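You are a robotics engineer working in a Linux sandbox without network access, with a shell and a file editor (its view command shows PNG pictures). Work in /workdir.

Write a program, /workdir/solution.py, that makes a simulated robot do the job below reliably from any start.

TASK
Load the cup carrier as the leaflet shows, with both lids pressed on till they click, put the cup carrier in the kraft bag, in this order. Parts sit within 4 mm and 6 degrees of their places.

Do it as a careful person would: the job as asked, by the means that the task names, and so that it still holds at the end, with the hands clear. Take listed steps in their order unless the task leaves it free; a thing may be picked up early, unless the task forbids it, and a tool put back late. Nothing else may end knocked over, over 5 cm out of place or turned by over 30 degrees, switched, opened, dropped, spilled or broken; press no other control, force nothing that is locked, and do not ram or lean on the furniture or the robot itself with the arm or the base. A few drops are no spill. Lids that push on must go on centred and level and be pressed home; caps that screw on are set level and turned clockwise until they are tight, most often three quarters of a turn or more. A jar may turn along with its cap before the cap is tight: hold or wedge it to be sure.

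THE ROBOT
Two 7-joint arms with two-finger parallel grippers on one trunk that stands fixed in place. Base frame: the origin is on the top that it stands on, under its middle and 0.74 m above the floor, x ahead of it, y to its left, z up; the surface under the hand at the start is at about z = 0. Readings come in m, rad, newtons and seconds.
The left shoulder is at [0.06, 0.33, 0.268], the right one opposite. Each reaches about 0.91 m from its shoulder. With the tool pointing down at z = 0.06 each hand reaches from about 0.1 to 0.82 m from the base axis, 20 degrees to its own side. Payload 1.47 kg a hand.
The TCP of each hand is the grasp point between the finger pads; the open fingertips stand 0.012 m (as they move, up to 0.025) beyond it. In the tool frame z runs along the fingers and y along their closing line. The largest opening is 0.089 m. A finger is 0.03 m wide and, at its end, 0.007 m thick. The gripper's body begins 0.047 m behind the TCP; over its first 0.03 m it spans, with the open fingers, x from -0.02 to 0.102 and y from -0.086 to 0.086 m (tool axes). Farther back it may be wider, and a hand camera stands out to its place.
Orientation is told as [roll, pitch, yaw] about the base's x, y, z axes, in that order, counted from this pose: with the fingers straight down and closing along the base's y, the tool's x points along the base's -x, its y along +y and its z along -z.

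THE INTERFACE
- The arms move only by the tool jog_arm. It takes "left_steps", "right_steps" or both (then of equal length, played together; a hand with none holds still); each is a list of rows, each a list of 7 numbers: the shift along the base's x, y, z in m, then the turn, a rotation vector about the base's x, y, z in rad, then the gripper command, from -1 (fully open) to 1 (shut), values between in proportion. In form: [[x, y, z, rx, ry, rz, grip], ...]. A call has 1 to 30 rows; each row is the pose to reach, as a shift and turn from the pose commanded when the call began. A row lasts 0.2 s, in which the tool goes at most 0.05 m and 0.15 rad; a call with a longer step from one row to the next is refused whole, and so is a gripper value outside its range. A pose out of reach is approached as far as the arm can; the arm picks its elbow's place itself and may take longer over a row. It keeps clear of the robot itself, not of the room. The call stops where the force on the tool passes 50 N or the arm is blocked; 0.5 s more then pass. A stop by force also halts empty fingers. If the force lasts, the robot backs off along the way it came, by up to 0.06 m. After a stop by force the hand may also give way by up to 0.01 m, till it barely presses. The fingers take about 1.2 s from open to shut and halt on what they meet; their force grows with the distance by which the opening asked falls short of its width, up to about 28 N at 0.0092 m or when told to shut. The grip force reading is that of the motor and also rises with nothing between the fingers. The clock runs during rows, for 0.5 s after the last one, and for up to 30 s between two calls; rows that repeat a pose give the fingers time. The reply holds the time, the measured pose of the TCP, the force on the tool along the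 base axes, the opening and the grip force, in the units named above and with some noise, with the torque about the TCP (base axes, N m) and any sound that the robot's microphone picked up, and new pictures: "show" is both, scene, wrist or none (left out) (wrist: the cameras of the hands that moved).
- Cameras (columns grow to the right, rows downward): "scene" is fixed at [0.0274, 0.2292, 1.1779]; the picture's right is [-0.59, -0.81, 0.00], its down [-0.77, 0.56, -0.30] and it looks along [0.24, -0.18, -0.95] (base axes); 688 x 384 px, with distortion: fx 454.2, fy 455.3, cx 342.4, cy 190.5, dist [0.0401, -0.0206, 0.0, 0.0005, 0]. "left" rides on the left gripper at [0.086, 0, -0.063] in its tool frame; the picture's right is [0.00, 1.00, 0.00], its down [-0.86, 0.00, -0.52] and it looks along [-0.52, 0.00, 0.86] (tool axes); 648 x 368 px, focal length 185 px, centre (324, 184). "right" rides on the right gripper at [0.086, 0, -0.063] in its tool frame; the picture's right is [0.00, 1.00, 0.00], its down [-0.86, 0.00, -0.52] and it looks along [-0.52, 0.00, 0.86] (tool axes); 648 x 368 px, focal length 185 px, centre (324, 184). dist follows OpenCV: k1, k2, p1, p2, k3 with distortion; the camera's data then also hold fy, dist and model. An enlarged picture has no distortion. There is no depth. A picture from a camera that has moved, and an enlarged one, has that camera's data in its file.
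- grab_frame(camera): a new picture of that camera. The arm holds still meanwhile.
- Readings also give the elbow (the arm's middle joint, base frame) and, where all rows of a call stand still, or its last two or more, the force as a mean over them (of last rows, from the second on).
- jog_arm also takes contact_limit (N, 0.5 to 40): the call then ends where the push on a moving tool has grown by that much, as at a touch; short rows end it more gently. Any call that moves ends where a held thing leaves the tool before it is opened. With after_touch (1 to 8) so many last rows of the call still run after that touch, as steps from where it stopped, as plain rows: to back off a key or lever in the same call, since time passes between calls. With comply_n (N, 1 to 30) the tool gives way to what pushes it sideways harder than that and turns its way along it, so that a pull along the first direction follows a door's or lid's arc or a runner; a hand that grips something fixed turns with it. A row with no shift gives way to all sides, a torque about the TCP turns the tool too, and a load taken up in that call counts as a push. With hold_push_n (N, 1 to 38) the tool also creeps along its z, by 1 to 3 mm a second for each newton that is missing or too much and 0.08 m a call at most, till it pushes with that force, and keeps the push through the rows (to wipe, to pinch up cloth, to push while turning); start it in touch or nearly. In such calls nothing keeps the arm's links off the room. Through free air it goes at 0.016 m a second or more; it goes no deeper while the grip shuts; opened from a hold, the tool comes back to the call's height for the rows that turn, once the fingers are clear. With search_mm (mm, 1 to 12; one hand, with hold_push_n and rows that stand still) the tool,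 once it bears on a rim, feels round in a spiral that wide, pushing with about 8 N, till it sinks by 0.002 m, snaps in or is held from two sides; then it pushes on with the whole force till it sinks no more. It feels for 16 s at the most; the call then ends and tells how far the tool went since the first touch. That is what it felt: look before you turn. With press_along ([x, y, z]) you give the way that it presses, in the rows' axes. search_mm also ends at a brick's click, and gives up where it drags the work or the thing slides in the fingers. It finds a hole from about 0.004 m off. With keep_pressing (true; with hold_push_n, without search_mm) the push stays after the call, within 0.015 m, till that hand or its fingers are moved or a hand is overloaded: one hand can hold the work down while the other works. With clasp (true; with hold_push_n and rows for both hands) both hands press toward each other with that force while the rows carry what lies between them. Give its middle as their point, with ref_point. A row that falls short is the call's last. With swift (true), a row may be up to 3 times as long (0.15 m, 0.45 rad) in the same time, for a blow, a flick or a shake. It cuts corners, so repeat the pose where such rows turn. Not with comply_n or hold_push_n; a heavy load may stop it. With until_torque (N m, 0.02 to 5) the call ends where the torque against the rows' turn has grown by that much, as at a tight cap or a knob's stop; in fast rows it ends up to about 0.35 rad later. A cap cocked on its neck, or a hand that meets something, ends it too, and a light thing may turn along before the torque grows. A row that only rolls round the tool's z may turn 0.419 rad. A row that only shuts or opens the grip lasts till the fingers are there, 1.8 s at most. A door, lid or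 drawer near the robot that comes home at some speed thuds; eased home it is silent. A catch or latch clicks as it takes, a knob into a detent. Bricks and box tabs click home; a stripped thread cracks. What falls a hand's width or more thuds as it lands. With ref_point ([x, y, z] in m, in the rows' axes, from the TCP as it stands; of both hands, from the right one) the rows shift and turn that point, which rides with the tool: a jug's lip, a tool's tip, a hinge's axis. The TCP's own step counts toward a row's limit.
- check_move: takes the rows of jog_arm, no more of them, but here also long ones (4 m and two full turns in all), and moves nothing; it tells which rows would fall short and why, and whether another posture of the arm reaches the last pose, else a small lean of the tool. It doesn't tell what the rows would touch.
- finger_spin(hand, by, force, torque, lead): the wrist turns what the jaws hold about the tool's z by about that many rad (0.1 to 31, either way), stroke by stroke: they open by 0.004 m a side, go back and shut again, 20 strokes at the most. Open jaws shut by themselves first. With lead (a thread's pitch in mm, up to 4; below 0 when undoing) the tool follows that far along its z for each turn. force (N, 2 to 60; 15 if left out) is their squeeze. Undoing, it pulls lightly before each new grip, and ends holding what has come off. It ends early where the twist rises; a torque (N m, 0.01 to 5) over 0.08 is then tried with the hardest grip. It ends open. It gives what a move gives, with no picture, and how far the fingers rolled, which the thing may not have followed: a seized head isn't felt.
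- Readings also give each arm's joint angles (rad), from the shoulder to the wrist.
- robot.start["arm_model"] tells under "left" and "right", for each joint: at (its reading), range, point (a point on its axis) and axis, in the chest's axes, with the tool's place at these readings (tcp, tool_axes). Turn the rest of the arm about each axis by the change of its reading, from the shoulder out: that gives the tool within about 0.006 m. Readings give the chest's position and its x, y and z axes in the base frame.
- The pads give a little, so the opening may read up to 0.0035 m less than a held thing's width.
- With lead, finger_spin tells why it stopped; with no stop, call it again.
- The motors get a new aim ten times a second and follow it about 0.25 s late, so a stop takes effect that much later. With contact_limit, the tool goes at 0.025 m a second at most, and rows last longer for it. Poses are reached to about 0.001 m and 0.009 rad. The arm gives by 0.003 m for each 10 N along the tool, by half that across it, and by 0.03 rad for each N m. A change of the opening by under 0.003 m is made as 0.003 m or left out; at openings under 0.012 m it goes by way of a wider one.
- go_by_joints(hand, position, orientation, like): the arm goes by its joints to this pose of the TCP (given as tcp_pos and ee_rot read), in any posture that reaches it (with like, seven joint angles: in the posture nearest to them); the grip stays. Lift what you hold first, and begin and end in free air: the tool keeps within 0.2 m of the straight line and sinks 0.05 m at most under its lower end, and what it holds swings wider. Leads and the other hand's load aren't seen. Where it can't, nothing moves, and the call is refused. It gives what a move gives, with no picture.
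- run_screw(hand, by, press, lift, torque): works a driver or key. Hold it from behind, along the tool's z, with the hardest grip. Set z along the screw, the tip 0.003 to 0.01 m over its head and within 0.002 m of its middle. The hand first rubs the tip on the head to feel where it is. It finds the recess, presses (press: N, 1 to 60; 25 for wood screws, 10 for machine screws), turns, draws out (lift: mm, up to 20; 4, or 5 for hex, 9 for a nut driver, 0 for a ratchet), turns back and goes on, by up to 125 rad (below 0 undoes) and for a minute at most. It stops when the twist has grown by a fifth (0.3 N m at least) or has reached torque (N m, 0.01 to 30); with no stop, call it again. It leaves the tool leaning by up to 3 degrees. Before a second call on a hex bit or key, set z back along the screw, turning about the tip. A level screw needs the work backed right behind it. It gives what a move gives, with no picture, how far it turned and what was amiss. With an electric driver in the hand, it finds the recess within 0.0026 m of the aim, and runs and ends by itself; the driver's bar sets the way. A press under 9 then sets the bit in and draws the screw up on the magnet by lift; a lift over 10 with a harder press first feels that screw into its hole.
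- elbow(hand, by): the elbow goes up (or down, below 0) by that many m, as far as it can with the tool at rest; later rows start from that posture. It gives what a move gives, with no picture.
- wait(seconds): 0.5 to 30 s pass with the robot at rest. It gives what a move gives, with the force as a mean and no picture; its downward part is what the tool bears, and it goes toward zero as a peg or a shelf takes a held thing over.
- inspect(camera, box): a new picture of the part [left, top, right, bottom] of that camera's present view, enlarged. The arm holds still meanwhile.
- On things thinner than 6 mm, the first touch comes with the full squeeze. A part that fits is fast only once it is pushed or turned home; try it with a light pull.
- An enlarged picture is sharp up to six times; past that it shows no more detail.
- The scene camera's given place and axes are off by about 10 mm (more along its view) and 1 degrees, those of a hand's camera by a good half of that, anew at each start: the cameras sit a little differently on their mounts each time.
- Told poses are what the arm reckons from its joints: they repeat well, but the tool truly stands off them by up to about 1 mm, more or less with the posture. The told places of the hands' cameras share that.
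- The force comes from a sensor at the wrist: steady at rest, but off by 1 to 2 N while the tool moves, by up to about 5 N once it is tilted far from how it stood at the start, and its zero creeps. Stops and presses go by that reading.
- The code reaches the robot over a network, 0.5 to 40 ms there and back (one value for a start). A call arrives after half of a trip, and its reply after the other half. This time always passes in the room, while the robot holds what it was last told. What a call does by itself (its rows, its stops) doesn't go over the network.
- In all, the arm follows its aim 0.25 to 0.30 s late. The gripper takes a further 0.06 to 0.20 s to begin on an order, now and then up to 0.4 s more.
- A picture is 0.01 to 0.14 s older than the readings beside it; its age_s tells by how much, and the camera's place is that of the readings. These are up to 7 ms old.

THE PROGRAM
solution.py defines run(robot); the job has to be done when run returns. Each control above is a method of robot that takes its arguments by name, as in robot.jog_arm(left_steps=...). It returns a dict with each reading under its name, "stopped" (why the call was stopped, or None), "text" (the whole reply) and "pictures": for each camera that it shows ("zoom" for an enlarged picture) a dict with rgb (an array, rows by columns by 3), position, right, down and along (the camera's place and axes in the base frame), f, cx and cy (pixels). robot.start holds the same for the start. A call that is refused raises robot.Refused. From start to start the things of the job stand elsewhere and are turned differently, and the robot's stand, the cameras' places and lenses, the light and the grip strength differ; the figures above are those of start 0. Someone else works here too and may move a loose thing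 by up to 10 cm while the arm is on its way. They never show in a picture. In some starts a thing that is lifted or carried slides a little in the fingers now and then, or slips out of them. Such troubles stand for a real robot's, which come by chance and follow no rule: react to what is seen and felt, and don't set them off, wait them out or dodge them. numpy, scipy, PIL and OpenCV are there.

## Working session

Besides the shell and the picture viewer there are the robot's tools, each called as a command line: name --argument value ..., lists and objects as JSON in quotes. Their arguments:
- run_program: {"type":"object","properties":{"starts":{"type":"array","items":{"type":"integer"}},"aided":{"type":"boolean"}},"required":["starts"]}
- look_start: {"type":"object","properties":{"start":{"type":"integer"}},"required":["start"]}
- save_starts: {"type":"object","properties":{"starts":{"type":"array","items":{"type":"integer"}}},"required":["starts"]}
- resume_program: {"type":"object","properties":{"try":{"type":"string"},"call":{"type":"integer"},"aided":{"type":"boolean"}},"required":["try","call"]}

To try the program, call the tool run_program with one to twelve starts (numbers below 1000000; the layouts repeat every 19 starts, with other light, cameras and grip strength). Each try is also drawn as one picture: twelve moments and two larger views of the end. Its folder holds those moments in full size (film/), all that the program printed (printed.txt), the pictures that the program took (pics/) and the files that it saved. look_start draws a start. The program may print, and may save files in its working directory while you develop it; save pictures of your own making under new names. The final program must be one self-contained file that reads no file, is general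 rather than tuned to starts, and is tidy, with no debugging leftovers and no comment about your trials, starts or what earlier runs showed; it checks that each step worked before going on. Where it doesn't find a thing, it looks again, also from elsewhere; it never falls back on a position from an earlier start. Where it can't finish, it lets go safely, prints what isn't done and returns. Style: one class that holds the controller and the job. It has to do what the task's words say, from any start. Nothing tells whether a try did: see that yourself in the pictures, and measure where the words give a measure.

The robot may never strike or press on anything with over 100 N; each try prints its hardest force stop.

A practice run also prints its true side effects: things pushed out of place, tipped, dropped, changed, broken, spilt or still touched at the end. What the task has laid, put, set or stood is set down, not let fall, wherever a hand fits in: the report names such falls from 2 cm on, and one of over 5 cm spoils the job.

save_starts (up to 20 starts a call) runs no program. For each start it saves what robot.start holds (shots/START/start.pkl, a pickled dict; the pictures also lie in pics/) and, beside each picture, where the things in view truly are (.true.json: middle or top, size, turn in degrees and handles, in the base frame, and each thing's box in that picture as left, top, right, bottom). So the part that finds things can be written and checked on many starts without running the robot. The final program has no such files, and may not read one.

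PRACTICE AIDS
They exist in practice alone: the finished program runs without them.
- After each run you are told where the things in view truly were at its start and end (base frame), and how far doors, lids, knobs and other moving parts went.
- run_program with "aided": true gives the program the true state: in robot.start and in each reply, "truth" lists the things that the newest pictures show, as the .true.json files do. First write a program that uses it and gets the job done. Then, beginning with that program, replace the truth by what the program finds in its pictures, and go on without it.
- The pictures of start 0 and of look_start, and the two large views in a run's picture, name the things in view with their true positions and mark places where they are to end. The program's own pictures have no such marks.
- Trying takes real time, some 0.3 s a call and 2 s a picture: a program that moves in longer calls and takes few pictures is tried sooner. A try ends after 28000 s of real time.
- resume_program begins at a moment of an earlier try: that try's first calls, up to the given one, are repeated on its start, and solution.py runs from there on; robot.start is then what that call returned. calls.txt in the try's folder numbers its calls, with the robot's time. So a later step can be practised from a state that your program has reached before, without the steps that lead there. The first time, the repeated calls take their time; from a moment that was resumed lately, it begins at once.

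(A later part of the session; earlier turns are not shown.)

```bash
cd /workdir && cat src/00_head.py src/10_things.py src/12_edges.py src/15_class.py src/20_kin.py
```

```text
"""Load the cup carrier as the leaflet shows, then put it in the kraft bag.

The hand cameras are calibrated on the scene, every thing is found by its edges, and each part is
measured again before it is gripped, in the fingers and over its place. One arm works at a time
while the other is parked behind the table. Lengths are in m, angles in rad, poses are 4 x 4
matrices, and the frame of a thing has its origin under the middle of its foot.
"""
import heapq
import warnings
from collections import Counter
from contextlib import contextmanager, suppress
from itertools import combinations, islice, product
from types import SimpleNamespace

import cv2
import numpy as np
from scipy.ndimage import gaussian_filter1d, maximum_filter
from scipy.optimize import least_squares
from scipy.spatial import Delaunay
from scipy.spatial.distance import cdist
from scipy.spatial.transform import Rotation

warnings.filterwarnings("ignore", "Gimbal lock")

X, Y, Z = np.eye(3)
DOWN = np.diag([-1.0, 1.0, -1.0, 1.0])
SIDE = {"left": 1, "right": -1}
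OTHER = {"left": "right", "right": "left"}
OPEN = 0.089
RELEASE = 0.011
GIVE = 0.0006
TIGHT, ROOMY = 0.1, 0.17


# ---------------------------------------------------------------------------------- geometry

def pose(shift=(0, 0, 0), turn=(0, 0, 0)):
    """The pose made of a shift and a rotation vector."""
    matrix = np.eye(4)
    matrix[:3, :3] = Rotation.from_rotvec(np.array(turn, float)).as_matrix()
    matrix[:3, 3] = shift
    return matrix


def moved(frame, points):
    return points @ frame[:3, :3].T + frame[:3, 3]


def turn_between(start, end):
    """The rotation vector, in base axes, that takes one pose's axes to another's."""
    return Rotation.from_matrix(end[..., :3, :3] @ np.swapaxes(start[..., :3, :3], -1, -2)).as_rotvec()


def lean(frame):
    return np.arccos(np.clip(frame[..., 2, 2], -1, 1))


def about(point, turn):
    """The turn about a point, as a pose."""
    return pose(point, turn) @ pose(-np.array(point))


def steadied(frame, pivot, slight=0.15):
    """A frame with a slight lean taken out by a turn about one of its own points."""
    if lean(frame) > slight:
        return frame
    return pose(moved(frame, pivot), Z * np.arctan2(frame[1, 0] - frame[0, 1], frame[0, 0] + frame[1, 1])) @ pose(-pivot)


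def unit(vectors):
    return vectors / np.maximum(np.linalg.norm(vectors, axis=-1, keepdims=True), 1e-12)


def eased(count):
    """Shares of a way, from 0 to 1 in so many steps, that begin and end slowly."""
    return (1 - np.cos(np.linspace(0, np.pi, count + 1))) / 2


def block(x, y, z, corner=0.0):
    """A solid spanning these ranges, its upright edges rounded: (pose, half sizes, corner radius)."""
    spans = np.array([x, y, z], float)
    return pose(spans.mean(1)), np.abs(spans[:, 1] - spans[:, 0]) / 2, corner


def post(radius, low, high, x=0.0):
    return block((x - radius, x + radius), (-radius, radius), (low, high), radius)


def placed(frame, solids):
    return [(frame @ at, half, corner) for at, half, corner in solids]


def distance(points, solids):
    """Signed distance from points to the nearest of the solids."""
    nearest = np.full(points.shape[:-1], 1.0)
    for at, half, corner in solids:
        x, y, z = np.moveaxis(np.abs((points - at[:3, 3]) @ at[:3, :3]) - half + [corner, corner, 0], -1, 0)
        side = np.hypot(np.maximum(x, 0), np.maximum(y, 0)) + np.minimum(np.maximum(x, y), 0) - corner
        gap = np.hypot(np.maximum(side, 0), np.maximum(z, 0)) + np.minimum(np.maximum(side, z), 0)
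        nearest = np.minimum(nearest, gap)
    return nearest


def hidden(points, eye, solids, grown):
    """Which points the solids, grown by so much, hide from the eye."""
    result = np.zeros(len(points), bool)
    for at, half, corner in solids:
        start, half = (eye - at[:3, 3]) @ at[:3, :3], np.maximum(half + grown, 3e-4)
        ray = (points - eye) @ at[:3, :3] + 1e-12
        cuts = np.sort([(half - start) / ray, (-half - start) / ray], 0)
        enter, leave = np.maximum(cuts[0].max(1), 0), np.minimum(cuts[1].min(1), 1)
        if corner and abs(corner + grown - half[0]) < 1e-6:
            nearest = np.clip(-ray[:, :2] @ start[:2] / (ray[:, :2] ** 2).sum(1), enter, leave)
            leave[np.hypot(*(start + nearest[:, None] * ray)[:, :2].T) > half[0]] = -1
        result |= enter < leave
    return result


def skin(solids, spacing):
    """Points spread over the surfaces of solids."""
    clouds = []
    for at, half, corner in solids:
        grid = np.stack(np.meshgrid(*[np.linspace(-h, h, int(2 * h / spacing) + 2) for h in half]), -1).reshape(-1, 3)
        grid = grid[(np.abs(grid) > half - 1e-9).any(1)]
        core = np.clip(grid[:, :2], corner - half[:2], half[:2] - corner)
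        out = grid[:, :2] - core
        grid[:, :2] = core + unit(out) * np.minimum(np.linalg.norm(out, axis=1, keepdims=True), corner)
        clouds.append(moved(at, grid))
    return np.vstack(clouds)


def beads(start, end, radius):
    """Spheres (x, y, z, radius) that fill a capsule."""
    count = int(np.linalg.norm(np.subtract(end, start)) / (0.8 * radius)) + 2
    return np.c_[np.linspace(start, end, count), np.full(count, radius)]


# ---------------------------------------------------------------------------------- the robot's shape

# Capsules of the left arm with all joints at zero, from its shoulder: (joints before it, from, to, radius).
LINKS = (
    (0, (0, 0, -0.25), (0, 0, -0.11), 0.052),
    (0, (0, 0, -0.21), (0, 0, -0.2), 0.069),
    (0, (-0.05, 0, -0.245), (-0.09, 0, -0.245), 0.025),
    (1, (0, 0, -0.11), (0, 0, 0), 0.049),
    (2, (0, -0.066, 0), (0, -0.066, 0.1), 0.05),
    (2, (0, -0.03, 0.1), (0, 0, 0.11), 0.048),
    (2, (0, 0, 0.14), (0, 0, 0.2), 0.047),
    (3, (0, 0, 0.23), (0.0525, -0.025, 0.293), 0.047),
    (4, (0.0525, 0.02, 0.293), (0.0525, 0.068, 0.293), 0.046),
    (4, (0.03, 0.068, 0.32), (-0.025, 0.06, 0.38), 0.044),
    (4, (-0.025, 0, 0.38), (-0.025, 0, 0.47), 0.041),
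    (5, (-0.025, 0.02, 0.5), (-0.025, 0.065, 0.56), 0.036),
    (5, (-0.025, 0.065, 0.59), (-0.025, 0.06, 0.635), 0.04),
    (6, (-0.025, 0, 0.635), (-0.101, 0, 0.64), 0.044),
    (6, (-0.101, 0, 0.67), (-0.101, 0, 0.72), 0.04),
)
MAST = np.vstack([beads((0, 0, 0.1), (-0.19, 0, 0.77), 0.027), beads((-0.13, 0, 0.09), (0.005, 0, 0.09), 0.037),
                  beads((-0.01, 0, 0.02), (-0.01, 0, 0.04), 0.047), beads((-0.13, -0.04, 0.8), (-0.13, 0.04, 0.8), 0.07)])
HAND_BODY = [block((-0.026, 0.035), (-0.053, 0.053), (-0.083, -0.047), 0.012),
             block((-0.038, 0.038), (-0.053, 0.053), (-0.175, -0.083), 0.025),
             block((-0.058, -0.03), (-0.016, 0.016), (-0.125, -0.08)), post(0.039, -0.25, -0.175)]
HAND_CAMERA = [block((0.072, 0.112), (-0.017, 0.017), (-0.102, -0.06)),
               block((0.035, 0.08), (-0.008, 0.008), (-0.13, -0.088))]
HAND_SKIN = skin(HAND_BODY + HAND_CAMERA, 0.012)


def fingertip(opening):
    """How far the fingertips stand beyond the TCP."""
    return np.sqrt(0.0547 ** 2 - (opening / 2 - 0.0095) ** 2) - 0.03


def fingers(opening):
    tip, pad = fingertip(opening), opening / 2
    steps = ((0.016, 0.007, tip, tip - 0.008), (0.016, 0.0145, tip - 0.008, tip - 0.046),
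             (0.014, 0.028, tip - 0.046, tip - 0.058), (0.014, 0.052 - 0.09 * opening, tip - 0.058, -0.085))
    return [block((-wide, wide), (side * pad, side * (pad + thick)), (front, back))
            for side in (1, -1) for wide, thick, front, back in steps]


def hand_beads(opening):
    """A coarse cover of the hand by spheres, in the tool frame."""
    tip, pad = fingertip(opening), opening / 2
    parts = [beads((-0.04, 0, -0.1), (0.093, 0, -0.082), 0.024)]
    for side in (1, -1):
        parts += [beads((0.004, side * 0.02, -0.075), (0, side * 0.014, -0.14), 0.037),
                  beads((0, side * (pad + 0.004), tip - 0.014), (0, side * (pad + 0.006), tip - 0.045), 0.016),
                  beads((0, side * (pad + 0.018), tip - 0.06), (0, side * (pad + 0.03), -0.065), 0.017)]
    return np.vstack(parts)

# ---------------------------------------------------------------------------------- the things

BOARD = pose((0, -0.0965, 0.0095), X * 1.005)
SOLIDS = {
    "vial": [post(0.011, 0, 0.07)],
    "napkin": [block((-0.025, 0.025), (-0.007, 0.007), (0, 0.09))],
    "cup": [post(0.024, 0, 0.04), post(0.027, 0.04, 0.085), post(0.03, 0.085, 0.115)],
    "lid": [post(0.0325, 0, 0.008), post(0.026, 0.008, 0.02)],
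    "straw": [post(0.005, 0, 0.15)],
    "stand": [block((-0.095, 0.095), (-0.0275, 0.0275), (0, 0.04))],
    "carrier": [block((-0.097, 0.097), (-0.057, 0.057), (0, 0.05)), block((-0.003, 0.003), (-0.049, 0.021), (0.05, 0.177))],
    "bag": [block((side * 0.088, side * 0.095), (-0.137, 0.137), (0, 0.16)) for side in (1, -1)]
           + [block((-0.095, 0.095), (side * 0.128, side * 0.137), (0, 0.16)) for side in (1, -1)],
    "leaflet": placed(BOARD, [block((-0.21, 0.21), (0, 0.297), (-0.16, 0))]),
}
BAG_HANDLES = block((-0.095, 0.19), (-0.065, 0.065), (0.15, 0.27))
# The near handle leans over the opening, where a finger could hook it. Eased upright, it is stiff from above.
LEANING_HANDLE, UPRIGHT_HANDLE = (block((-0.095, tip), (-0.05, 0.05), (0.16, 0.29)) for tip in (0.005, -0.05))
WALL = block((-2, 2), (0.08, 1), (-1, 2))
# Until the wall has been seen, the arms stay inside the nearest places where it could stand.
UNSEEN = [solid for side in (1, 0, -1) for solid in placed(pose((0.06, 0.33 * side, 0), Z * side * np.pi / 4),
                                                           [block((0.31 if side else 0.62, 1), (-2, 2), (-1, 2))])]
TABLE = block((-2, 2), (-2, 2), (-1, 0))
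SKINS = {kind: skin(solids, 0.02) for kind, solids in SOLIDS.items()}
BEADS = {"vial": beads(Z * 0.008, Z * 0.06, 0.013), "straw": beads(Z * 0.006, Z * 0.145, 0.008),
         "cup": beads(Z * 0.02, Z * 0.09, 0.032), "lid": beads(Z * 0.01, Z * 0.011, 0.033),
         "napkin": np.vstack([beads((x, 0, 0.01), (x, 0, 0.08), 0.016) for x in (-0.014, 0.014)]),
         "carrier": np.vstack([beads((-0.075, y, z), (0.075, y, z), 0.027) for y in (-0.034, 0.034) for z in (0.025, 0.075, 0.125)])}
ROUND = np.array([pose(turn=Z * yaw) for yaw in np.radians(np.arange(0, 360, 15))])
SPINS = {"napkin": ROUND[::12], "carrier": ROUND[:1]}
# The lengths of the things that look the same from both ends.
REVERSIBLE = {"napkin": 0.09, "straw": 0.15}


def holds(point, depth, width, spread, cost, turns=ROUND[:1], tilts=(0, 0.15, 0.3, 0.45, 0.6)):
    """Upright and leaning ways to pinch a thing at a point, the fingers ending so far below it."""
    ways = []
    for turn, tilt in product(turns, np.union1d(tilts, np.negative(tilts))):
        aside = np.clip(0.02 * tilt, -0.008, 0.008)
        bite = (depth - (0.016 - abs(aside)) * np.sin(abs(tilt))) / np.cos(tilt)
        tool = pose(point) @ turn @ pose(turn=Y * tilt) @ DOWN @ pose((aside, 0, bite - fingertip(width)))
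        ways.append(SimpleNamespace(tool=tool, point=np.array(point), width=width, spread=spread, cost=cost * abs(tilt)))
    return sorted(ways, key=lambda way: way.cost)


def side_holds(kind, heights, depth, width, spread, turn=ROUND[0], edge=0.0):
    """Ways to pinch a thing that lies on its side, on its axis or so far above it."""
    turns = turn @ pose(turn=Y * np.pi / 2) @ ROUND[::12]
    ways = [way for height in heights for way in holds((edge, 0, height), depth, width, spread, 0.2, turns, (0, 0.25, 0.5, 0.7, 0.9))
            if distance(moved(way.tool, HAND_SKIN), SOLIDS[kind]).min() > 0.004]
    return sorted(ways, key=lambda way: way.cost)


HOLDS = {
    "vial": holds((0, 0, 0.061), 0.009, 0.022, 0.042, 0.5),
    "napkin": holds((0, 0, 0.083), 0.007, 0.05, 0.064, 0.9, ROUND[6:7], (0, 0.3, 0.6, 0.72, 0.84))
              + holds((0, 0, 0.079), 0.009, 0.014, 0.034, 0.9),
    "cup": holds((0, 0, 0.107), 0.011, 0.059, 0.082, 1),
    "lid": holds((0, 0, 0.015), 0.0052, 0.052, 0.074, 1.3),
    "straw": holds((0, 0, 0.139), 0.009, 0.01, 0.044, 0.7),
    "carrier": holds((0, -0.014, 0.163), 0.016, 0.006, 0.022, 1, ROUND[6::12]),
}
SIDE_HOLDS = {
    "vial": side_holds("vial", (0.055, 0.035), 0.009, 0.022, 0.038) + side_holds("vial", (0.062, 0.01), 0.004, 0.022, 0.029),
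    "napkin": side_holds("napkin", (0.07, 0.045), 0.0058, 0.05, 0.06, ROUND[6]) + side_holds("napkin", (0.08,), 0.001, 0.05, 0.057, ROUND[6])
              + side_holds("napkin", (0.075, 0.05), 0.007, 0.014, 0.024, edge=0.019),
    "lid": holds((0, 0, 0.004), 0.008, 0.065, 0.085, 1, [pose(turn=X * np.pi)]) + HOLDS["lid"],
    "cup": [way for height, width in ((0.075, 0.055), (0.098, 0.058), (0.045, 0.051))
            for way in side_holds("cup", (height,), 0.007, width, width + 0.013)],
    "straw": side_holds("straw", (0.125, 0.1, 0.07), 0.004, 0.01, 0.022) + side_holds("straw", (0.14,), 0.004, 0.01, 0.018),
}
PUSHES = holds((0, 0, 0.012), 0.009, 0, 0, 1, tilts=(0, 0.25, 0.55, 0.85))


def headroom(kind, frame):
    """How far a thing has to rise from this frame to pass over all others."""
    return (0.22 if kind == "lid" else 0.19) - moved(frame, SKINS[kind])[:, 2].min()


# The leaflet: the order of the parts and their seats in the carrier, the red cup's first.
ORDER = ("vial", "napkin", "cup", "lid", "straw", "carrier")
SEATS = {"vial": [(0.049, 0.036, 0.012), (-0.049, 0.036, 0.012)], "napkin": [(0, 0.036, 0.012)],
         "cup": [(-0.0515, -0.0175, 0.012), (0.0515, -0.0175, 0.012)], "straw": [(0.08, 0.036, 0.012), (-0.08, 0.036, 0.012)]}
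APPROACH = {"vial": 0.046, "napkin": 0.046, "cup": 0.05, "lid": 0.03, "straw": 0.046, "carrier": 0.17}
PLATE = 0.05
NUDGES = np.vstack([Z * 0, 0.0016 * ROUND[[0, 12, 4, 16, 8, 20], :3, 0]])
# The carrier comes down between the bag's handles and eases the near one aside, its straws turned away from it.
BAG_SEAT = pose((0.012, 0, 0.001), -Z * np.pi / 2)
BAG_ENTRY = np.array([(0.063, 0, 0.29), (0.063, 0, 0.235), (-0.012, 0, 0.265), (0, 0, 0.17), (0, 0, 0.08), (0, 0, 0)])
# Where a lid that has landed upside down passes from hand to hand, and a posture near that of either arm there.
MEETING, LEVEL = (0.25, -0.02, 0.5), (0.5, -1.1, -0.1, 2.7, 1.6, 1.2, 0.3)
STOCK = [("napkin", (0.05, 0, 0.005)), ("straw", (-0.025, 0, 0.005)), ("straw", (-0.075, 0, 0.005))]
COUNTS = {"leaflet": 1, "bag": 1, "carrier": 1, "stand": 1, "cup": 2, "lid": 2, "vial": 2}
SPOTS = {"right": [(0.3, -0.28), (0.26, -0.06), (0.3, -0.5), (0.42, -0.1), (0.1, -0.58)],
         "left": [(0.26, 0.06), (0.3, 0.28), (0.25, 0.52), (0.08, 0.58), (0.42, 0.2)]}

# ---------------------------------------------------------------------------------- their edges

# An edge point has a place, a tangent, a direction in which its mix of colours (tone) rises, a
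# direction from which it can be seen (none for the flank of a round body) and a weight for the
# opposite contrast, which an outline can have. Round things are drawn with their x toward the eye.
EDGE = np.dtype([(name, float, 3) for name in ("point", "tangent", "rise", "facing", "tone")] + [("flip", float)])
< truncated lines 293-363 >
...nds(0.0113, 0.0108, 0.069, WHITE, AMBER)]),
    "cup": ([ring(0.0303, 0.115, WHITE, flip=0.4), ring(0.0252, 0.115, -WHITE), ring(0.0224, 0.115, WHITE), ring(0.0079, 0.115, -WHITE)],
            [ring(0.0285, 0.102, WHITE, side=1), ring(0.0277, 0.0866, -WHITE, side=1), ring(0.0263, 0.0594, WHITE, side=1),
             flanks((0.0263, 0.06), (0.0277, 0.086), WHITE), flanks((0.0225, 0), (0.0256, 0.058), -WHITE),
             ends(0.0303, 0.0225, 0.115, WHITE, -WHITE)]),
    "lid": ([ring(0.0322, 0.0057, WHITE, flip=0.3), ring(0.0038, 0.015, -WHITE, flip=0.4)],
            [ring(0.0322, 0, WHITE, side=1, flip=0.5), ring(0.0249, 0.0197, WHITE, flip=0.5), ring(0.0208, 0.0197, -WHITE, flip=0.5),
             beneath(ring(0.0325, 0, WHITE, flip=0.3)), beneath(ring(0.0038, 0.0145, -WHITE, flip=0.4)),
             beneath(ring(0.0263, 0.0058, -WHITE, side=-1, flip=0.3))]),
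    "straw": ([ring(0.0043, 0.15, WHITE, flip=0.4)],
              [ring(0.005, band + side * 0.0039, side * WHITE, side=1) for band in (0.0239, 0.1261) for side in (1, -1)]
              + [flanks((0.005, low), (0.005, high), WHITE) for low, high in ((0, 0.02), (0.028, 0.122), (0.13, 0.15))]
              + [ring(0.0045, 0.001, WHITE, side=1, flip=0.4), ends(0.0045, 0.0045, 0.15, WHITE, WHITE)]),
    "napkin": ([square(0.025, 0.007, 0.0894, WHITE, flip=0.4, trim=0.002)],
               [square(0.025, 0.007, 0.0565, WHITE, facing=(1, 0)), square(0.025, 0.007, 0.0335, -WHITE, facing=(1, 0)),
                square(0.025, 0.007, 0, WHITE, facing=(1, 0), flip=0.4), uprights(0.025, 0.007, 0.056, 0.09, WHITE),
                uprights(0.025, 0.007, 0, 0.0335, WHITE)]),
    "stand": ([square(0.095, 0.0275, 0.0393, KRAFT, trim=0.008)], [square(0.095, 0.0275, 0.0005, AMBER, facing=(1, 0), trim=0.008)]),
    "carrier": ([square(0.097, 0.057, 0.0494, KRAFT), square(0.027, 0.009, 0.0494, -KRAFT, (0, 0.036))]
                + [ring(radius, 0.0494, -KRAFT, (side * x, y)) for side in (1, -1)
                   for x, y, radius in ((0.049, 0.036, 0.0119), (0.08, 0.036, 0.0061), (0.0515, -0.0175, 0.0265))],
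                [ring(0.0335, 0.0504, -side * RED, (side * 0.0515, -0.0175)) for side in (1, -1)]
                + [line((x, -0.049, 0.177), (x, 0.021, 0.177), -np.sign(x) * X, Z, KRAFT, 0.4, 0.01) for x in (0.003, -0.003)]),
    "bag": ([square(0.079, 0.118, 0.0005, AMBER / 2 + KRAFT / 2)], [square(0.0905, 0.132, 0.16, 3 * KRAFT, flip=1)]),
    "leaflet": ([turned(BOARD, square(0.21, 0.1485, 0, WHITE, (0, 0.1485), trim=0.006))], []),
}
EDGES = {kind: np.concatenate(first + second) for kind, (first, second) in CURVES.items()}


def facing_edges(kind, eye):
    """The edges of a thing that face an eye, both in its own frame."""
    edges, far = EDGES[kind].copy(), np.hypot(*eye[:2]) + 1e-9
    if kind in ("vial", "cup", "lid", "straw"):
        flank = ~edges["facing"].any(1)
        points, tangents = edges["point"][flank], edges["tangent"][flank]
        sine = (points[:, 1] + tangents[:, 1] * (eye[2] - points[:, 2])) / far
        edges["point"][flank, :2] = points[:, 1:2] * np.c_[sine, np.sqrt(np.maximum(1 - sine ** 2, 0))]
        edges["facing"][flank] = (np.abs(sine) < 0.8)[:, None] * unit(X + Z * eye[2] / far)
        edges = turned(pose(turn=Z * np.arctan2(eye[1], eye[0])), edges)
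    sight = unit(eye - edges["point"])
    return edges[((sight * edges["facing"]).sum(1) > 0.1) & (np.abs((sight * edges["tangent"]).sum(1)) < 0.97)]


def rests(kind, leans, heights=(0,), axes=(X,)):
    """Frames of a thing that leans so much, its middle over the origin and its lowest point at one of the heights."""
    frames = []
    for angle, height, axis in product(leans, heights, axes):
        points = moved(pose(turn=axis * angle), EDGES[kind]["point"])
        frames.append(pose((*-(points.min(0) + points.max(0))[:2] / 2, height - points[:, 2].min()), axis * angle))
    return frames


# How a thing that has fallen may have come to rest, other than standing on the table: (flat, propped up).
SHELVES, LEDGES, SLANTS = (0.04, 0.05), (0, 0.013, 0.026, 0.04), np.arange(0.25, 1.55, 0.25)
FALLEN = {
    "vial": (rests("vial", [np.pi / 2], (0, *SHELVES)) + rests("vial", [0], SHELVES), rests("vial", [*SLANTS, *SLANTS + 1.5], LEDGES)),
    "napkin": (rests("napkin", [np.pi / 2], (0, *SHELVES), (X, Y)) + rests("napkin", [0], SHELVES), rests("napkin", SLANTS, LEDGES, (X, Y))),
    "cup": (rests("cup", [1.503]), rests("cup", [*SLANTS, 1.75, 2], LEDGES[:2])),
    "lid": (rests("lid", [np.pi], (0, *SHELVES)) + rests("lid", [0], SHELVES), rests("lid", [*SLANTS, *SLANTS + 1.45], LEDGES)),
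    "straw": (rests("straw", [np.pi / 2], (0, *SHELVES)), rests("straw", np.arange(0.2, 1.55, 0.1), LEDGES[:2])),
}

# How freely a fit may shift a thing along x, y and z and turn it about them; in the fingers, those of the tool.
STANDING = np.array([0.005, 0.005, 1e-6, 1e-6, 1e-6, 0.05])
NEARBY = np.array([0.005, 0.005, 0.002, 1e-6, 1e-6, 0.05])
SEATED = np.array([0.002, 0.002, 0.001, 0.025, 0.025, 0.01])
PROPPED = np.array([0.005, 0.005, 0.005, 0.1, 0.1, 0.05])
GRIPPED = np.array([0.0015, 0.00015, 0.0015, 0.002, 0.03, 0.002])
SURE = 0.3
class Thing:
    """Something on the table, or seated in another thing, its base."""

    def __init__(self, kind, place, base=None, colour=None):
        self.kind, self.place, self.base, self.colour = kind, place, base, colour

    @property
    def frame(self):
        return self.base.frame @ self.place if self.base else self.place

    @frame.setter
    def frame(self, frame):
        self.place = np.linalg.inv(self.base.frame) @ frame if self.base else frame

    @property
    def socketed(self):
        """Whether it sits in a hole or on a rim, where it can lean a little."""
        return bool(self.base) and self.kind != "carrier"

    @property
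    def entry(self):
        """The shifts, in base axes, by which it has to come into its place; None where that is straight down."""
        return BAG_ENTRY @ self.base.frame[:3, :3].T if self.base and self.base.kind == "bag" else None

    @contextmanager
    def imagined(self, frame):
        """Take it to be in another frame for the time being."""
        before = self.base, self.place
        self.base, self.place = None, frame
        yield
        self.base, self.place = before

    def rests_on(self, other):
        """Whether it is the other thing or goes along with it."""
        return self is other or bool(self.base and self.base.rests_on(other))


class View:
    """A picture from a hand's camera, with the tool, the fingers and the spheres round the robot as they stood."""

    def __init__(self, hand, picture, tool, jaws, body):
        self.hand, self.tool, self.jaws, self.body = hand, tool, jaws, body
        axes = np.transpose([picture[name] for name in ("right", "down", "along")])
        self.told = pose(picture["position"], Rotation.from_matrix(axes).as_rotvec())
        self.focal, self.centre = picture["f"], np.array([picture["cx"], picture["cy"]]) - 0.5
        self.rgb = picture["rgb"]
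        self.size = np.array(self.rgb.shape[1::-1])
        self.features = None


class Missing(Exception):
    """The things given are not seen where they were."""


class Unfinished(Exception):
    """The job cannot go on."""


class Packer:
    """Drives the two arms and does the job with them."""

    def __init__(self, robot):
        self.robot, self.reply = robot, robot.start
        self.arms = {hand: self.build_arm(hand) for hand in SIDE}
        for hand, arm in self.arms.items():
            arm.stops = np.array([self.folded(hand, bearing, *spot) for bearing in np.arange(-1.6, 2.9, 0.4)
                                  for spot in ((0.15, 0.58), (0.3, 0.45), (0.48, 0.45))])
            arm.other = self.folded(OTHER[hand], 2.8, 0.35, 0.5)
        self.working = "left"
        self.opening = dict.fromkeys(SIDE, OPEN)
        self.mounts = {hand: np.zeros(6) for hand in SIDE}
        self.things = []
        self.held = self.way = None
        self.hover = 0.3
        self.ground = None
        self.clicked = False
        self.vouched, self.failures, self.tries = [], [], Counter()
        self.chance = np.random.default_rng(0)

    # ------------------------------------------------------------------------------ readings

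    def call(self, control, **arguments):
        self.reply = getattr(self.robot, control)(**arguments)
        self.clicked |= "snap" in self.reply["text"]

    def all(self, kind):
        return [thing for thing in self.things if thing.kind == kind]

    def holds(self, kind):
        return bool(self.held) and self.held.kind == kind

    def joints(self, hand):
        return np.array(self.reply[hand + "_joint angles"])

    def tool(self, hand):
        turn = Rotation.from_euler("xyz", self.reply[hand + "_ee_rot"]).as_rotvec()
        return pose(self.reply[hand + "_tcp_pos"], turn) @ DOWN


    # ------------------------------------------------------------------------------ kinematics

    def build_arm(self, hand):
        """The arm's joints, tool and cover of spheres with all joints at zero, in the base frame."""
        model = self.robot.start["arm_model"][hand]
        chest = pose(self.reply["chest position"])
        chest[:3, :3] = np.transpose(self.reply["chest axes"])
        tool = pose(model["tcp"])
        tool[:3, :3] = Rotation.from_matrix(np.transpose(model["tool_axes"])).as_matrix()
        low, high = np.transpose(model["range"])
        arm = SimpleNamespace(points=moved(chest, np.array(model["point"])), tool=chest @ tool, low=low, high=high,
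                              axes=unit(np.array(model["axis"]) @ chest[:3, :3].T))
        frames = self.link_frames(arm, -np.array([model["at"]]))[0]
        arm.points = np.array([moved(frame, point) for frame, point in zip(frames, arm.points)])
        arm.axes = np.einsum("nij,nj->ni", frames[:7, :3, :3], arm.axes)
        arm.tool = frames[7] @ arm.tool
        arm.shoulder = arm.points[1]
        covers = [beads(start, end, radius) for _, start, end, radius in LINKS]
        arm.beads = np.vstack(covers) * [1, SIDE[hand], 1, 1] + np.r_[arm.shoulder, 0]
        arm.links = np.repeat([link[0] for link in LINKS], [len(cover) for cover in covers])
        return arm

    @staticmethod
    def link_frames(arm, postures):
        """For each posture, how the base and the seven links have moved from the zero posture."""
        frames = [np.tile(np.eye(4), (len(postures), 1, 1))]
        for point, axis, angles in zip(arm.points, arm.axes, postures.T):
            cross = np.cross(np.eye(3), axis)
            joint = frames[0].copy()
            joint[:, :3, :3] += np.sin(angles)[:, None, None] * cross + (1 - np.cos(angles))[:, None, None] * (cross @ cross)
            joint[:, :3, 3] = point - joint[:, :3, :3] @ point
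            frames.append(frames[-1] @ joint)
        return np.stack(frames, 1)

    def tool_at(self, hand, postures):
        return self.link_frames(self.arms[hand], np.atleast_2d(postures))[:, 7] @ self.arms[hand].tool

    def solve(self, hand, tools, seeds, rounds=45):
        """Postures near the seeds that reach the tool poses, and which of them do."""
        arm, postures = self.arms[hand], np.array(seeds, float)
        for _ in range(rounds):
            frames = self.link_frames(arm, postures)
            reached = frames[:, 7] @ arm.tool
            axes = np.einsum("nkij,kj->nki", frames[:, :7, :3, :3], arm.axes)
            points = np.einsum("nkij,kj->nki", frames[:, :7, :3, :3], arm.points) + frames[:, :7, :3, 3]
            error = np.c_[tools[..., :3, 3] - reached[:, :3, 3], 0.3 * turn_between(reached, tools)]
            effect = np.concatenate([np.cross(axes, reached[:, None, :3, 3] - points), 0.3 * axes], 2)
            normal = np.swapaxes(effect, 1, 2) @ effect + 1e-4 * np.eye(6)
            step = (effect @ np.linalg.solve(normal, error[..., None]))[..., 0]
            step /= np.maximum(1, np.abs(step).max(1, keepdims=True) / 0.3)
            postures = np.clip(postures + step, arm.low + 0.05, arm.high - 0.05)
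        return postures, np.linalg.norm(error, axis=1) < 5e-4

    def plain_posture(self, hand, tool):
        """The elbow-up posture for a tool pose, or None."""
        offset = tool[:3, 3] - self.arms[hand].shoulder
        bearing = -SIDE[hand] * np.arctan2(offset[1], offset[0])
        postures, good = self.solve(hand, tool, [[bearing, 0, 0, 1.6, 0, 1.6, roll] for roll in (-2, 0, 2)])
        return min(postures[good], key=lambda q: abs(q[2]) + abs(q[4]), default=None)

    def folded(self, hand, bearing, reach, height, roll=0.0):
        """A posture with the tool upright, so far from the shoulder on a bearing counted outward."""
        arm = self.arms[hand]
        tool = pose(arm.shoulder * [1, 1, 0] + [reach, 0, height], Z * np.pi) @ DOWN
        posture = self.solve(hand, tool, [[0, 0, 0, 1.6, 0, 1.6, 0]])[0][0]
        return posture + [-bearing, 0, 0, 0, 0, 0, roll]

    # ------------------------------------------------------------------------------ clearance

    def spheres(self, hand, postures, opening, load=None):
        """Centres for each posture, radii and link numbers of the spheres that cover an arm and its load."""
        arm = self.arms[hand]
        extra = hand_beads(opening) if load is None else np.vstack([hand_beads(opening), load])
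        cover = np.vstack([arm.beads, np.c_[moved(arm.tool, extra[:, :3]), extra[:, 3]]])
        links = np.r_[arm.links, np.full(len(extra), 7)]
        frames = self.link_frames(arm, np.atleast_2d(postures))
        centres = np.concatenate([cover[links == k, :3] @ np.swapaxes(frames[:, k, :3, :3], 1, 2) + frames[:, k, None, :3, 3]
                                  for k in range(8)], 1)
        return centres, cover[:, 3], links

    def robot_gap(self, hand, postures, opening, load=None, other=None):
        """For each posture, the least gap between the arm and the rest of the robot."""
        centres, radii, links = self.spheres(hand, postures, opening, load)
        far, far_radii, _ = self.spheres(OTHER[hand], self.joints(OTHER[hand]) if other is None else other, OPEN)
        fixed = np.vstack([MAST, np.c_[far[0], far_radii]])
        moving = links > 1
        apart = links[moving, None] - links >= np.where(links[moving, None] == 7, 3, 4)
        reach = radii[moving, None] + np.r_[np.where(links < 5, radii, -1), fixed[:, 3]]
        reach[:, :len(links)][~apart] = -1
        return np.array([(cdist(own[moving], np.vstack([own, fixed[:, :3]])) - reach).min() for own in centres])

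    def room_gap(self, hand, postures, opening, solids, load=None, first_link=3, last_link=7):
        """For each posture, the least gap between these links of the arm and the solids."""
        centres, radii, links = self.spheres(hand, postures, opening, load)
        chosen = (links >= first_link) & (links <= last_link)
        return (distance(centres[:, chosen], solids) - radii[chosen]).min(1)
```

```bash
cd /workdir && cat src/30_motion.py src/40_plan.py
```

```text
    def obstacles(self, moving=None, into_bag=False):
        """The solids of all known things but the one that moves, with the wall behind the leaflet."""
        bagging = moving and (into_bag or any(map(moving.rests_on, self.all("bag"))))
        extra = {"leaflet": [WALL], "bag": [BAG_HANDLES if not bagging else UPRIGHT_HANDLE if into_bag else LEANING_HANDLE]}
        return [solid for thing in self.things if not thing.rests_on(moving)
                for solid in placed(thing.frame, SOLIDS[thing.kind] + extra.get(thing.kind, []))] + ([] if self.all("leaflet") else UNSEEN)

    @staticmethod
    def load_beads(thing, way):
        """Spheres, in the tool frame, round a thing that is held this way."""
        return np.c_[moved(np.linalg.inv(way.tool), BEADS[thing.kind][:, :3]), BEADS[thing.kind][:, 3]]

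    def transit_gap(self, hand, postures):
        """For each posture, how much room is left beyond what a move through free air needs."""
        held, opening = self.held, self.opening[hand]
        load = self.load_beads(held, self.way) if held else None
        low = block((-2, 2), (-2, 2), (-1, 0.165 if self.all("bag") else 0.275))
        gap = np.min([self.robot_gap(hand, postures, opening, load) - 0.02,
                      self.room_gap(hand, postures, opening, self.obstacles(held) + [TABLE], load) - 0.02,
                      self.room_gap(hand, postures, opening, [low], load, first_link=7)], 0)
        if held and held.kind in ("cup", "carrier"):
            leans = lean(self.tool_at(hand, postures) @ np.linalg.inv(self.way.tool))
            gap = np.minimum(gap, 0.1 * (0.12 + 2 * lean(self.way.tool @ DOWN) - leans))
        return gap

    # ------------------------------------------------------------------------------ motion

    def jog(self, hand, changes, **options):
        rows = [[*map(float, change), 1 - 2 * self.opening[hand] / OPEN] for change in changes]
        self.call("jog_arm", **{hand + "_steps": rows}, **options)

    def glide(self, hand, target, step, **options):
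        """Move the tool along a straight line, the carrier without a jolt; tells whether it got there."""
        start = self.tool(hand)
        change = np.r_[target[:3, 3] - start[:3, 3], turn_between(start, target)]
        count = int(min(max(np.linalg.norm(change[:3]) / step, np.linalg.norm(change[3:]) / 0.05), 29)) + 1
        shares = eased(min(3 * count, 30)) if self.holds("carrier") else np.linspace(0, 1, count + 1)
        self.jog(hand, np.outer(shares[1:], change), **options)
        self.check_grip()
        return not self.reply["stopped"] and np.linalg.norm(self.tool(hand)[:3, 3] - target[:3, 3]) < 0.003

    def reach(self, hand, target):
        """Move the tool slowly, stopping at a touch; tells whether it got to the target."""
        self.glide(hand, target, 0.005, contact_limit=4)
        return np.linalg.norm(self.tool(hand)[:3, 3] - target[:3, 3]) < 0.003

    def grip(self, hand, opening):
        """Drive the fingers to an opening; gives the opening that they reach."""
        self.opening[hand] = opening
        self.jog(hand, np.zeros((2, 6)))
        return self.reply[hand + "_grip_width"]

    def swing(self, hand, posture):
        """Turn the joints evenly toward a posture, while the tool stays near a straight line; gives the share of the way made."""
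        for share in (1, 0.5, 0.3, 0.15):
            postures = self.joints(hand) + np.outer(np.linspace(0, share, 12), posture - self.joints(hand))
            tools = self.tool_at(hand, postures)
            points = tools[:, :3, 3]
            stray = cdist(points, np.linspace(points[0], points[-1], 12)).min(1).max()
            if stray < 0.15 and points[:, 2].min() > points[[0, -1], 2].min() - 0.035:
                angles = Rotation.from_matrix((tools[-1] @ DOWN)[:3, :3]).as_euler("xyz").tolist()
                with suppress(self.robot.Refused):
                    self.call("go_by_joints", hand=hand, position=points[-1].tolist(), orientation=angles, like=postures[-1].tolist())
                    return share if not self.reply["stopped"] and np.abs(self.joints(hand) - postures[-1]).max() < 0.7 else 0
        return self.carry(hand, posture) if np.abs(posture - self.joints(hand)).max() < 1 else 0

    def carry(self, hand, posture):
        """Lead the tool gently along the way toward a posture; the carrier is kept level, so that nothing in it tips."""
        def level(tool):
            return steadied(tool @ np.linalg.inv(self.way.tool), self.way.point, np.pi) @ self.way.tool if self.holds("carrier") else tool

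        if self.holds("carrier") and lean(self.held.frame) > 0.03:
            self.glide(hand, level(self.tool(hand)), 0.01)
        joints, start = self.joints(hand), self.tool(hand)
        for share in (1, 0.5, 0.3, 0.15):
            tools = np.array([level(tool) for tool in self.tool_at(hand, joints + np.outer(share * eased(30), posture - joints))])
            if max(np.linalg.norm(np.diff(tools[:, :3, 3], axis=0), axis=1).max() / 0.025,
                   np.linalg.norm(turn_between(tools[:-1], tools[1:]), axis=1).max() / 0.09) < 1:
                break
        self.jog(hand, np.c_[tools[1:, :3, 3] - tools[0, :3, 3], turn_between(start, tools[1:])])
        return share if np.linalg.norm(self.tool(hand)[:3, 3] - tools[-1, :3, 3]) < 0.01 else 0

    def free_share(self, hand, start, end, least=0.0):
        """The share of the even way from one posture to another on which the transit gap stays above the least."""
        count = int(np.abs(end - start).max() / 0.1) + 1
        gaps = self.transit_gap(hand, np.linspace(start, end, count + 1)[1:])
        return np.argmax(np.r_[gaps < least, True]) / count

    def plain_stops(self, hand, ends):
        """Postures at which a way between two others may turn: above or beside them, or drawn in high."""
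        shifts = [pose(Z * 0.12)] + [pose(0.14 * spin[:3, 0] + Z * 0.03) for spin in ROUND[::3]]
        beside, good = self.solve(hand, np.vstack([shift @ self.tool_at(hand, ends) for shift in shifts]), np.tile(ends, (len(shifts), 1)))
        return np.vstack([beside[good], *(self.arms[hand].stops + np.r_[np.zeros(6), roll] for roll in ends[:, 6])])

    def winding_stops(self, hand, ends, need):
        """The postures along a winding way between two others: a tree of free legs grows from each until they meet."""
        arm, trees = self.arms[hand], [[[end]] for end in ends]

        def grow(side, aim):
            path = min(trees[side], key=lambda path: np.linalg.norm(path[-1] - aim))
            share = self.free_share(hand, path[-1], aim, need[side] * (len(path) == 1))
            tip = path[-1] + (aim - path[-1]) * (share if share == 1 else 0.7 * share)
            if share and self.transit_gap(hand, tip[None])[0] > 0.002:
                trees[side].append(path + [tip])
                return share
            return 0

        for side in (0, 1) * 600:
            aim = trees[side][self.chance.integers(len(trees[side]))][-1] + self.chance.normal(0, 0.4, 7)
            if grow(side, np.clip(aim, arm.low + 0.15, arm.high - 0.15)) and grow(1 - side, trees[side][-1][-1]) == 1:
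                return np.array(trees[0][-1] + trees[1][-1])
        return ends

    def route(self, hand, ends, need, stops, barred):
        """The postures after the first on the shortest free way between two, by some of the stops; or None."""
        nodes = np.vstack([ends, stops[self.transit_gap(hand, stops) > 0]])
        queue, done = [(0.0, 0.0, [0])], set()
        while queue:
            _, length, path = heapq.heappop(queue)
            leg = nodes[path[-2:]]
            if path[-1] in done or len(path) > 1 and (
                    any(np.abs(leg - other).max() < 0.2 for other in barred)
                    or self.free_share(hand, *leg, min(need[0] * (path[-2] == 0), need[1] * (path[-1] == 1))) < 1):
                continue
            if path[-1] == 1:
                return nodes[path[1:]]
            done.add(path[-1])
            ahead = length + 0.4 + np.linalg.norm(nodes - nodes[path[-1]], axis=1)
            for node in set(range(len(nodes))) - done:
                heapq.heappush(queue, (ahead[node] + np.linalg.norm(nodes[node] - ends[1]), ahead[node], path + [node]))
        return None

    def travel(self, hand, goal):
        """Take an arm through free air to a posture; tells whether it got there."""
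        barred, way = [], goal[None]
        for _ in range(24):
            ends = np.array([self.joints(hand), goal])
            need = np.minimum(self.transit_gap(hand, ends) - 0.003, 0)
            way = self.route(hand, ends, need, np.vstack([way[:-1], self.plain_stops(hand, ends)]), barred)
            if way is None:
                way = self.route(hand, ends, need, self.winding_stops(hand, ends, need), barred)
            if way is None:
                break
            share = (self.carry if self.holds("carrier") else self.swing)(hand, way[0])
            self.check_grip()
            if share == 1 and len(way) == 1:
                return True
            if share == 0:
                barred.append([ends[0], way[0]])
            way = way[int(share == 1):]
        return False

    def park(self, hand):
        """Swing an arm behind the table, out of the other's way; tells whether it is there."""
        posture = self.folded(hand, 2.8, 0.35, 0.5, self.joints(hand)[6])
        return np.abs(posture - self.joints(hand)).max() < 0.3 or self.travel(hand, posture)

    def use(self, hand):
        if not self.park(OTHER[hand]):
            raise Unfinished(f"the {OTHER[hand]} arm finds no way to its resting place")
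        self.working = hand

    # ------------------------------------------------------------------------------ planning

    @staticmethod
    def hand_room(tools, opening, rise, solids):
        """For each tool pose, the least gap between the hand and the solids on its way straight up."""
        cloud = np.vstack([HAND_SKIN, skin(fingers(opening), 0.012)])
        near = [solid for solid in solids if distance(tools[0, :3, 3] + np.outer((0, 0.1, 0.2), Z), [solid]).min() < 0.3]
        points = cloud @ np.swapaxes(tools[:, :3, :3], 1, 2) + tools[:, None, :3, 3]
        gaps = [distance(points + Z * up, near).min(1) for up in np.linspace(0, rise, 4) ** 2 / rise]
        # A thin thing could pass between the points of the hand, so its own points are tried as well.
        for solid in near:
            if solid[1].min() < 0.008:
                spikes = (skin([solid], 0.02) - tools[:, None, :3, 3]) @ tools[:, :3, :3]
                gaps.append(distance(spikes, HAND_BODY + HAND_CAMERA + fingers(opening)).min(1))
        return np.min(gaps + [points[:, :len(HAND_SKIN), 2].min(1)], 0)

    def station(self, hand, thing, frames, way, opening, solids, path=None):
        """The best tool pose for holding a thing in one of these frames and the posture above it, or None.

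        The tool comes straight down, unless a path of shifts from that pose is given. The margin runs
        from 0, where something may be grazed, by TIGHT, where it only just clears, to 1 for ample room.
        """
        arm, tools, rise = self.arms[hand], frames @ way.tool, max(headroom(thing.kind, frames[0]), 0.05)
        tips = tools[:, 2, 3] + (tools[:, 2, :3] @ skin(fingers(opening), 0.1).T).min(1)
        tools = tools[(np.abs(tools[:, 2, 1]) < 0.3) & (tools[:, 2, 2] < 0.05) & (tips > -0.0005)]
        offset = frames[0, :3, 3] - arm.shoulder
        if not len(tools) or np.hypot(*offset[:2]) > 0.72 + 0.25 * np.hypot(*tools[0, :2, 2]):
            return None
        # The fingers come as close to what a lying thing rests on as the thing's own underside.
        room = self.hand_room(pose(Z * 0.004 * (lean(frames[0]) > 1)) @ tools, opening, rise, solids)
        margin = np.interp(room, (-0.002, 0.003, 0.015), (0, TIGHT, 1))
        for side, tool in self.failures:
            alike = (np.linalg.norm(tools[:, :3, 3] - tool[:3, 3], axis=1) < 0.03) & (np.linalg.norm(turn_between(tool, tools), axis=1) < 0.5)
            margin = np.where(alike & (side == hand), margin / 3 - 0.05, margin)
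        seeds = [[-SIDE[hand] * np.arctan2(offset[1], offset[0]) - swivel, -0.3, swivel, 1.9, 0, 1.5, roll]
                 for swivel, roll in ((0, -1.6), (0, 1.6), (0.6, -1.5), (-0.6, -1.5), (0.6, 1.5), (-0.6, 1.5))]
        tools, margin = np.repeat(tools, len(seeds), 0), np.repeat(margin, len(seeds))
        postures = above = np.resize(seeds, (len(tools), 7))
        load = self.load_beads(thing, way) - [0, 0, 0, 0.025]
        for step, shift in enumerate(np.linspace(Z * rise, 0, 5) if path is None else path):
            keep = margin > 0
            if not keep.any():
                return None
            tools, margin, above = tools[keep], margin[keep], above[keep]
            postures, good = self.solve(hand, pose(shift) @ tools, postures[keep], 6 if step else 25)
            if not step:
                above = postures
            slack = np.minimum(np.minimum(postures - arm.low, arm.high - postures).min(1), postures[:, 3] - 0.5)
            gaps = np.minimum(self.robot_gap(hand, postures, opening, load, arm.other),
                              self.room_gap(hand, postures, opening, solids + [TABLE], last_link=6))
            margin = np.min([margin, good * np.interp(slack, (0.05, 0.2), (0, 1)), np.interp(gaps, (0.01, 0.017, 0.042), (0, TIGHT, 1))], 0)
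        merit = np.sqrt(margin) - 0.8 * (margin < TIGHT) - 0.1 * np.abs(above[:, [2, 4]]).sum(1) - 0.01 * np.abs(above[:, 6])
        best = np.argmax(merit - (margin <= 0))
        return SimpleNamespace(margin=margin[best], merit=merit[best], tool=tools[best], above=above[best]) if margin[best] > 0 else None

    def picks(self, thing, spins=None):
        """The hands, holds and stations that can take a thing up, plainest holds first."""
        solids = self.obstacles(thing)
        spins = SPINS.get(thing.kind, ROUND) if spins is None else spins
        if thing.kind in REVERSIBLE and lean(thing.frame) > 1.3:
            spins = np.concatenate([spins, spins @ about(Z * REVERSIBLE[thing.kind] / 2, X * np.pi)])
        frames = steadied(thing.frame, HOLDS[thing.kind][0].point) @ spins
        for way in HOLDS[thing.kind] if lean(thing.frame) < 0.85 else SIDE_HOLDS.get(thing.kind, []):
            for hand in (self.working, OTHER[self.working]):
                pick = self.station(hand, thing, frames, way, way.spread, solids)
                if pick:
                    yield hand, way, pick

    def grips(self, thing):
        """The hand and hold that have a thing now, or else its picks."""
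        return [(self.working, self.way, SimpleNamespace(merit=1, margin=1))] if thing is self.held else self.picks(thing)

    def best_pick(self, thing, spins=None):
        """A plan only to grip a thing, or None."""
        plans = [SimpleNamespace(thing=thing, hand=hand, way=way, pick=pick) for hand, way, pick in self.picks(thing, spins)]
        return max(plans, key=lambda plan: plan.pick.merit - plan.way.cost + 0.2 * (plan.hand == self.working), default=None)

    def plan(self, thing, seats, picks, spins=None):
        """The best of these picks that also brings the thing to one of the seats, or None."""
        solids, best = self.obstacles(thing, any(seat.entry is not None for seat in seats)), None
        spins = SPINS.get(thing.kind, ROUND) if spins is None else spins
        for hand, way, pick in picks:
            handicap = way.cost + 0.1 * (hand != self.working)
            if best and best.merit > 0.95 - way.cost:
                break
            for seat in seats:
                if not best or pick.merit - handicap > best.merit:
                    place = self.station(hand, thing, seat.frame @ spins, way, way.width + RELEASE, solids, seat.entry)
                    merit = place and 0.75 * min(pick.merit, place.merit) + 0.25 * max(pick.merit, place.merit) - handicap
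                    if place and (not best or merit > best.merit):
                        best = SimpleNamespace(merit=merit, margin=min(pick.margin, place.margin), thing=thing, hand=hand,
                                               way=way, pick=pick, place=place, seat=seat)
        return best

    def feet(self):
        """The solids on which the arms and the mast stand."""
        spots = [(arm.shoulder * [1, 1, 0], 0.065) for arm in self.arms.values()] + [(-0.01 * X, 0.04)]
        return [solid for spot, radius in spots for solid in placed(pose(spot), [post(radius, -0.1, 0.4)])]

    def clutter(self, thing):
        """All that takes up room on the table but this thing, the robot included."""
        bag = placed(self.all("bag")[0].frame, [block((-0.09, 0.09), (-0.13, 0.13), (0, 0.15))])
        return self.obstacles(thing) + self.feet() + bag + [block((-0.15, 0.06), (-0.05, 0.05), (0, 0.4))]

    def free_spots(self, thing, hand):
        """Frames on the table where a thing has room and this hand can work on it, the roomiest first."""
        grid = np.stack(np.meshgrid(np.arange(-0.2, 0.7, 0.02), np.arange(-0.8, 0.8, 0.02), [0]), -1).reshape(-1, 3)
        grid = grid[self.ground.find_simplex(grid[:, :2]) >= 0]
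        spins, probes = ROUND[:1], np.array([(0, 0, 0.01, 0.06), (0, 0, 0.2, 0.08)])
        if thing.kind == "carrier":
            spins, probes = ROUND, np.array([(x, y, 0.01, 0.03) for x in np.linspace(-0.08, 0.08, 6) for y in (-0.04, 0, 0.04)]
                                            + [(x, y, 0.2, 0.08) for x in (-0.07, 0, 0.07) for y in (-0.02, 0.05)])
        frames = np.array([pose(point) @ spins for point in grid]).reshape(-1, 4, 4)
        points = probes[:, :3] @ np.swapaxes(frames[:, :3, :3], 1, 2) + frames[:, None, :3, 3]
        room = (distance(points, self.clutter(thing)) - probes[:, 3]).min(1)
        reach = {side: np.linalg.norm(frames[:, :2, 3] - arm.shoulder[:2], axis=1) for side, arm in self.arms.items()}
        merit = np.minimum(room, 0.03) - 0.1 * np.abs(reach[hand] - 0.38) - 0.05 * np.maximum(reach[OTHER[hand]] - 0.55, 0)
        merit[room < 0] = -np.inf
        while np.isfinite(merit.max()):
            frame = frames[np.argmax(merit)]
            yield frame
            merit[(np.linalg.norm(frames[:, :2, 3] - frame[:2, 3], axis=1) < 0.06) & (frames[:, :3, 0] @ frame[:3, 0] > 0.8)] = -np.inf

    def margin_after(self, shift, part):
        """The margin with which a part could be loaded after a shift, or stood up if it lies."""
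        with shift.thing.imagined(shift.place.tool @ np.linalg.inv(shift.way.tool)):
            stands = islice(self.free_spots(part, shift.hand), 2 * (lean(part.frame) > 0.15 and part.kind != "straw"))
            plan = self.plan(part, self.seats(part) + [Thing(part.kind, stand) for stand in stands], self.picks(part))
        return plan.margin if plan else 0

    def plan_shift(self, thing, picks, part=None, lying=False):
        """A plan that brings a thing to a free spot, or None. If a part is given, the shift has to help that part on."""
        tight = []
        with thing.imagined(pose(-Z)):
            wanted = picks if part in (None, thing) or not picks else list(self.picks(part))
        spots = islice(self.free_spots(thing, max(wanted, key=lambda pick: pick[2].merit)[0]), 5 if lying else 14) if wanted else ()
        for spot, rest in product(spots, ROUND[self.chance.integers(4)::4] @ FALLEN[thing.kind][0][0] if lying else ROUND[:1]):
            shift = self.plan(thing, [Thing(thing.kind, spot @ rest)], picks, ROUND[:1 if thing.kind == "carrier" else None])
            ahead = shift and min(shift.place.margin, 0.85 * self.margin_after(shift, part) if part else 1)
            if ahead:
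                shift.margin = min(shift.margin, ahead)
                if ahead > ROOMY:
                    return shift
                tight.append(shift)
        return max(tight, key=lambda shift: shift.margin, default=None)

    def moves(self, part):
        """Plans that seat a part, then such that shift it, the carrier or a neighbour so that it can be seated."""
        thing, carrier = self.held or part, self.all("carrier")[0]
        if thing is part:
            yield self.plan(part, self.seats(part), self.grips(part))
        picks, fallen = list(self.grips(thing)), lean(thing.frame) > 0.15
        if picks and not (self.held or fallen or part is carrier):
            yield self.plan_shift(carrier, list(self.picks(carrier)), part)
        if thing.kind != "straw":
            yield self.plan_shift(thing, picks, part)
            anywhere = self.plan_shift(thing, picks)
            if anywhere and not (fallen or self.held):
                anywhere.margin = 0
            yield anywhere
        if fallen and thing.kind in SIDE_HOLDS:
            yield self.plan_shift(thing, picks, thing, lying=True)
        for other in [] if self.held else self.things:
            if other.kind in HOLDS and other is not part and not other.base and np.linalg.norm(other.frame[:2, 3] - part.frame[:2, 3]) < 0.25:
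                yield self.plan_shift(other, list(self.picks(other)), part)

    def plan_push(self, thing):
        """The hand, its way and station, and the shift by which shut fingers can push a thing to a roomier place; or None."""
        points, clutter, solids = moved(thing.frame, SKINS[thing.kind]), self.clutter(thing), self.obstacles(thing)
        middle, centre, own = points.mean(0) * [1, 1, 0], self.ground.points.mean(0), placed(thing.frame, SOLIDS[thing.kind])

        def merit(shift):
            reach = min(np.linalg.norm((middle + shift - arm.shoulder)[:2]) for arm in self.arms.values())
            return min(distance(middle + shift + Z * 0.02, clutter), 0.1) - 0.4 * max(abs(reach - 0.43) - 0.12, 0) - 0.05 * np.linalg.norm(shift)

        for shift in sorted(np.vstack([length * ROUND[:, :3, 0] for length in (0.05, 0.1)]), key=merit, reverse=True):
            free = distance(points + np.linspace(0, shift, 6)[:, None], clutter).min(1)
            inward = self.ground.find_simplex((middle + shift)[:2]) >= 0 or shift[:2] @ unit(centre - middle[:2]) > 0.03
            if not inward or free.min() < min(free[0], 0.004) - 0.001:
                continue
            ahead, stroke = unit(shift), shift + 0.015 * unit(shift)
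            rays = middle + Z * 0.005 + np.outer((0, 0.012, -0.012, 0.022, -0.022), np.cross(Z, ahead)) - np.arange(0, 0.15, 0.003)[:, None, None] * ahead
            starts = rays[len(rays) - np.argmax(distance(rays, own)[::-1] < 0.022, 0) - 1, range(5)] * [1, 1, 0]
            frames = np.concatenate([pose(start, Z * np.arctan2(*ahead[1::-1])) @ ROUND[::2] for start in starts])
            swept = [solid for share in (0, 0.5, 1) for solid in placed(pose(-share * stroke), solids)] + own
            for way, hand in product(PUSHES, (self.working, OTHER[self.working])):
                tips = np.array([moved(frame @ way.tool, skin(fingers(0)[::4], 0.004)) + 0.025 * ahead for frame in frames])
                meeting = distance(tips, own).min(1) < -0.003
                station = meeting.any() and self.station(hand, thing, frames[meeting], way, 0, swept, [Z * 0.27, Z * 0.14, Z * 0, stroke / 2, stroke])
                if station:
                    return SimpleNamespace(hand=hand, way=way, station=station, stroke=stroke, shift=shift)
        return None

    def next_move(self, part):
        """The first move toward seating a part that has some room to spare, else the roomiest, else None.

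        The more tries the part has taken, the less room will do.
        """
        tight, enough = [], min(TIGHT if self.held else ROOMY, ROOMY - 0.02 * max(self.tries[part] - 2, 0))
        for plan in filter(None, self.moves(part)):
            if plan.margin > max(enough, 0):
                return plan
            tight.append(plan)
        return max(tight, key=lambda plan: min(plan.margin, TIGHT), default=None)
```

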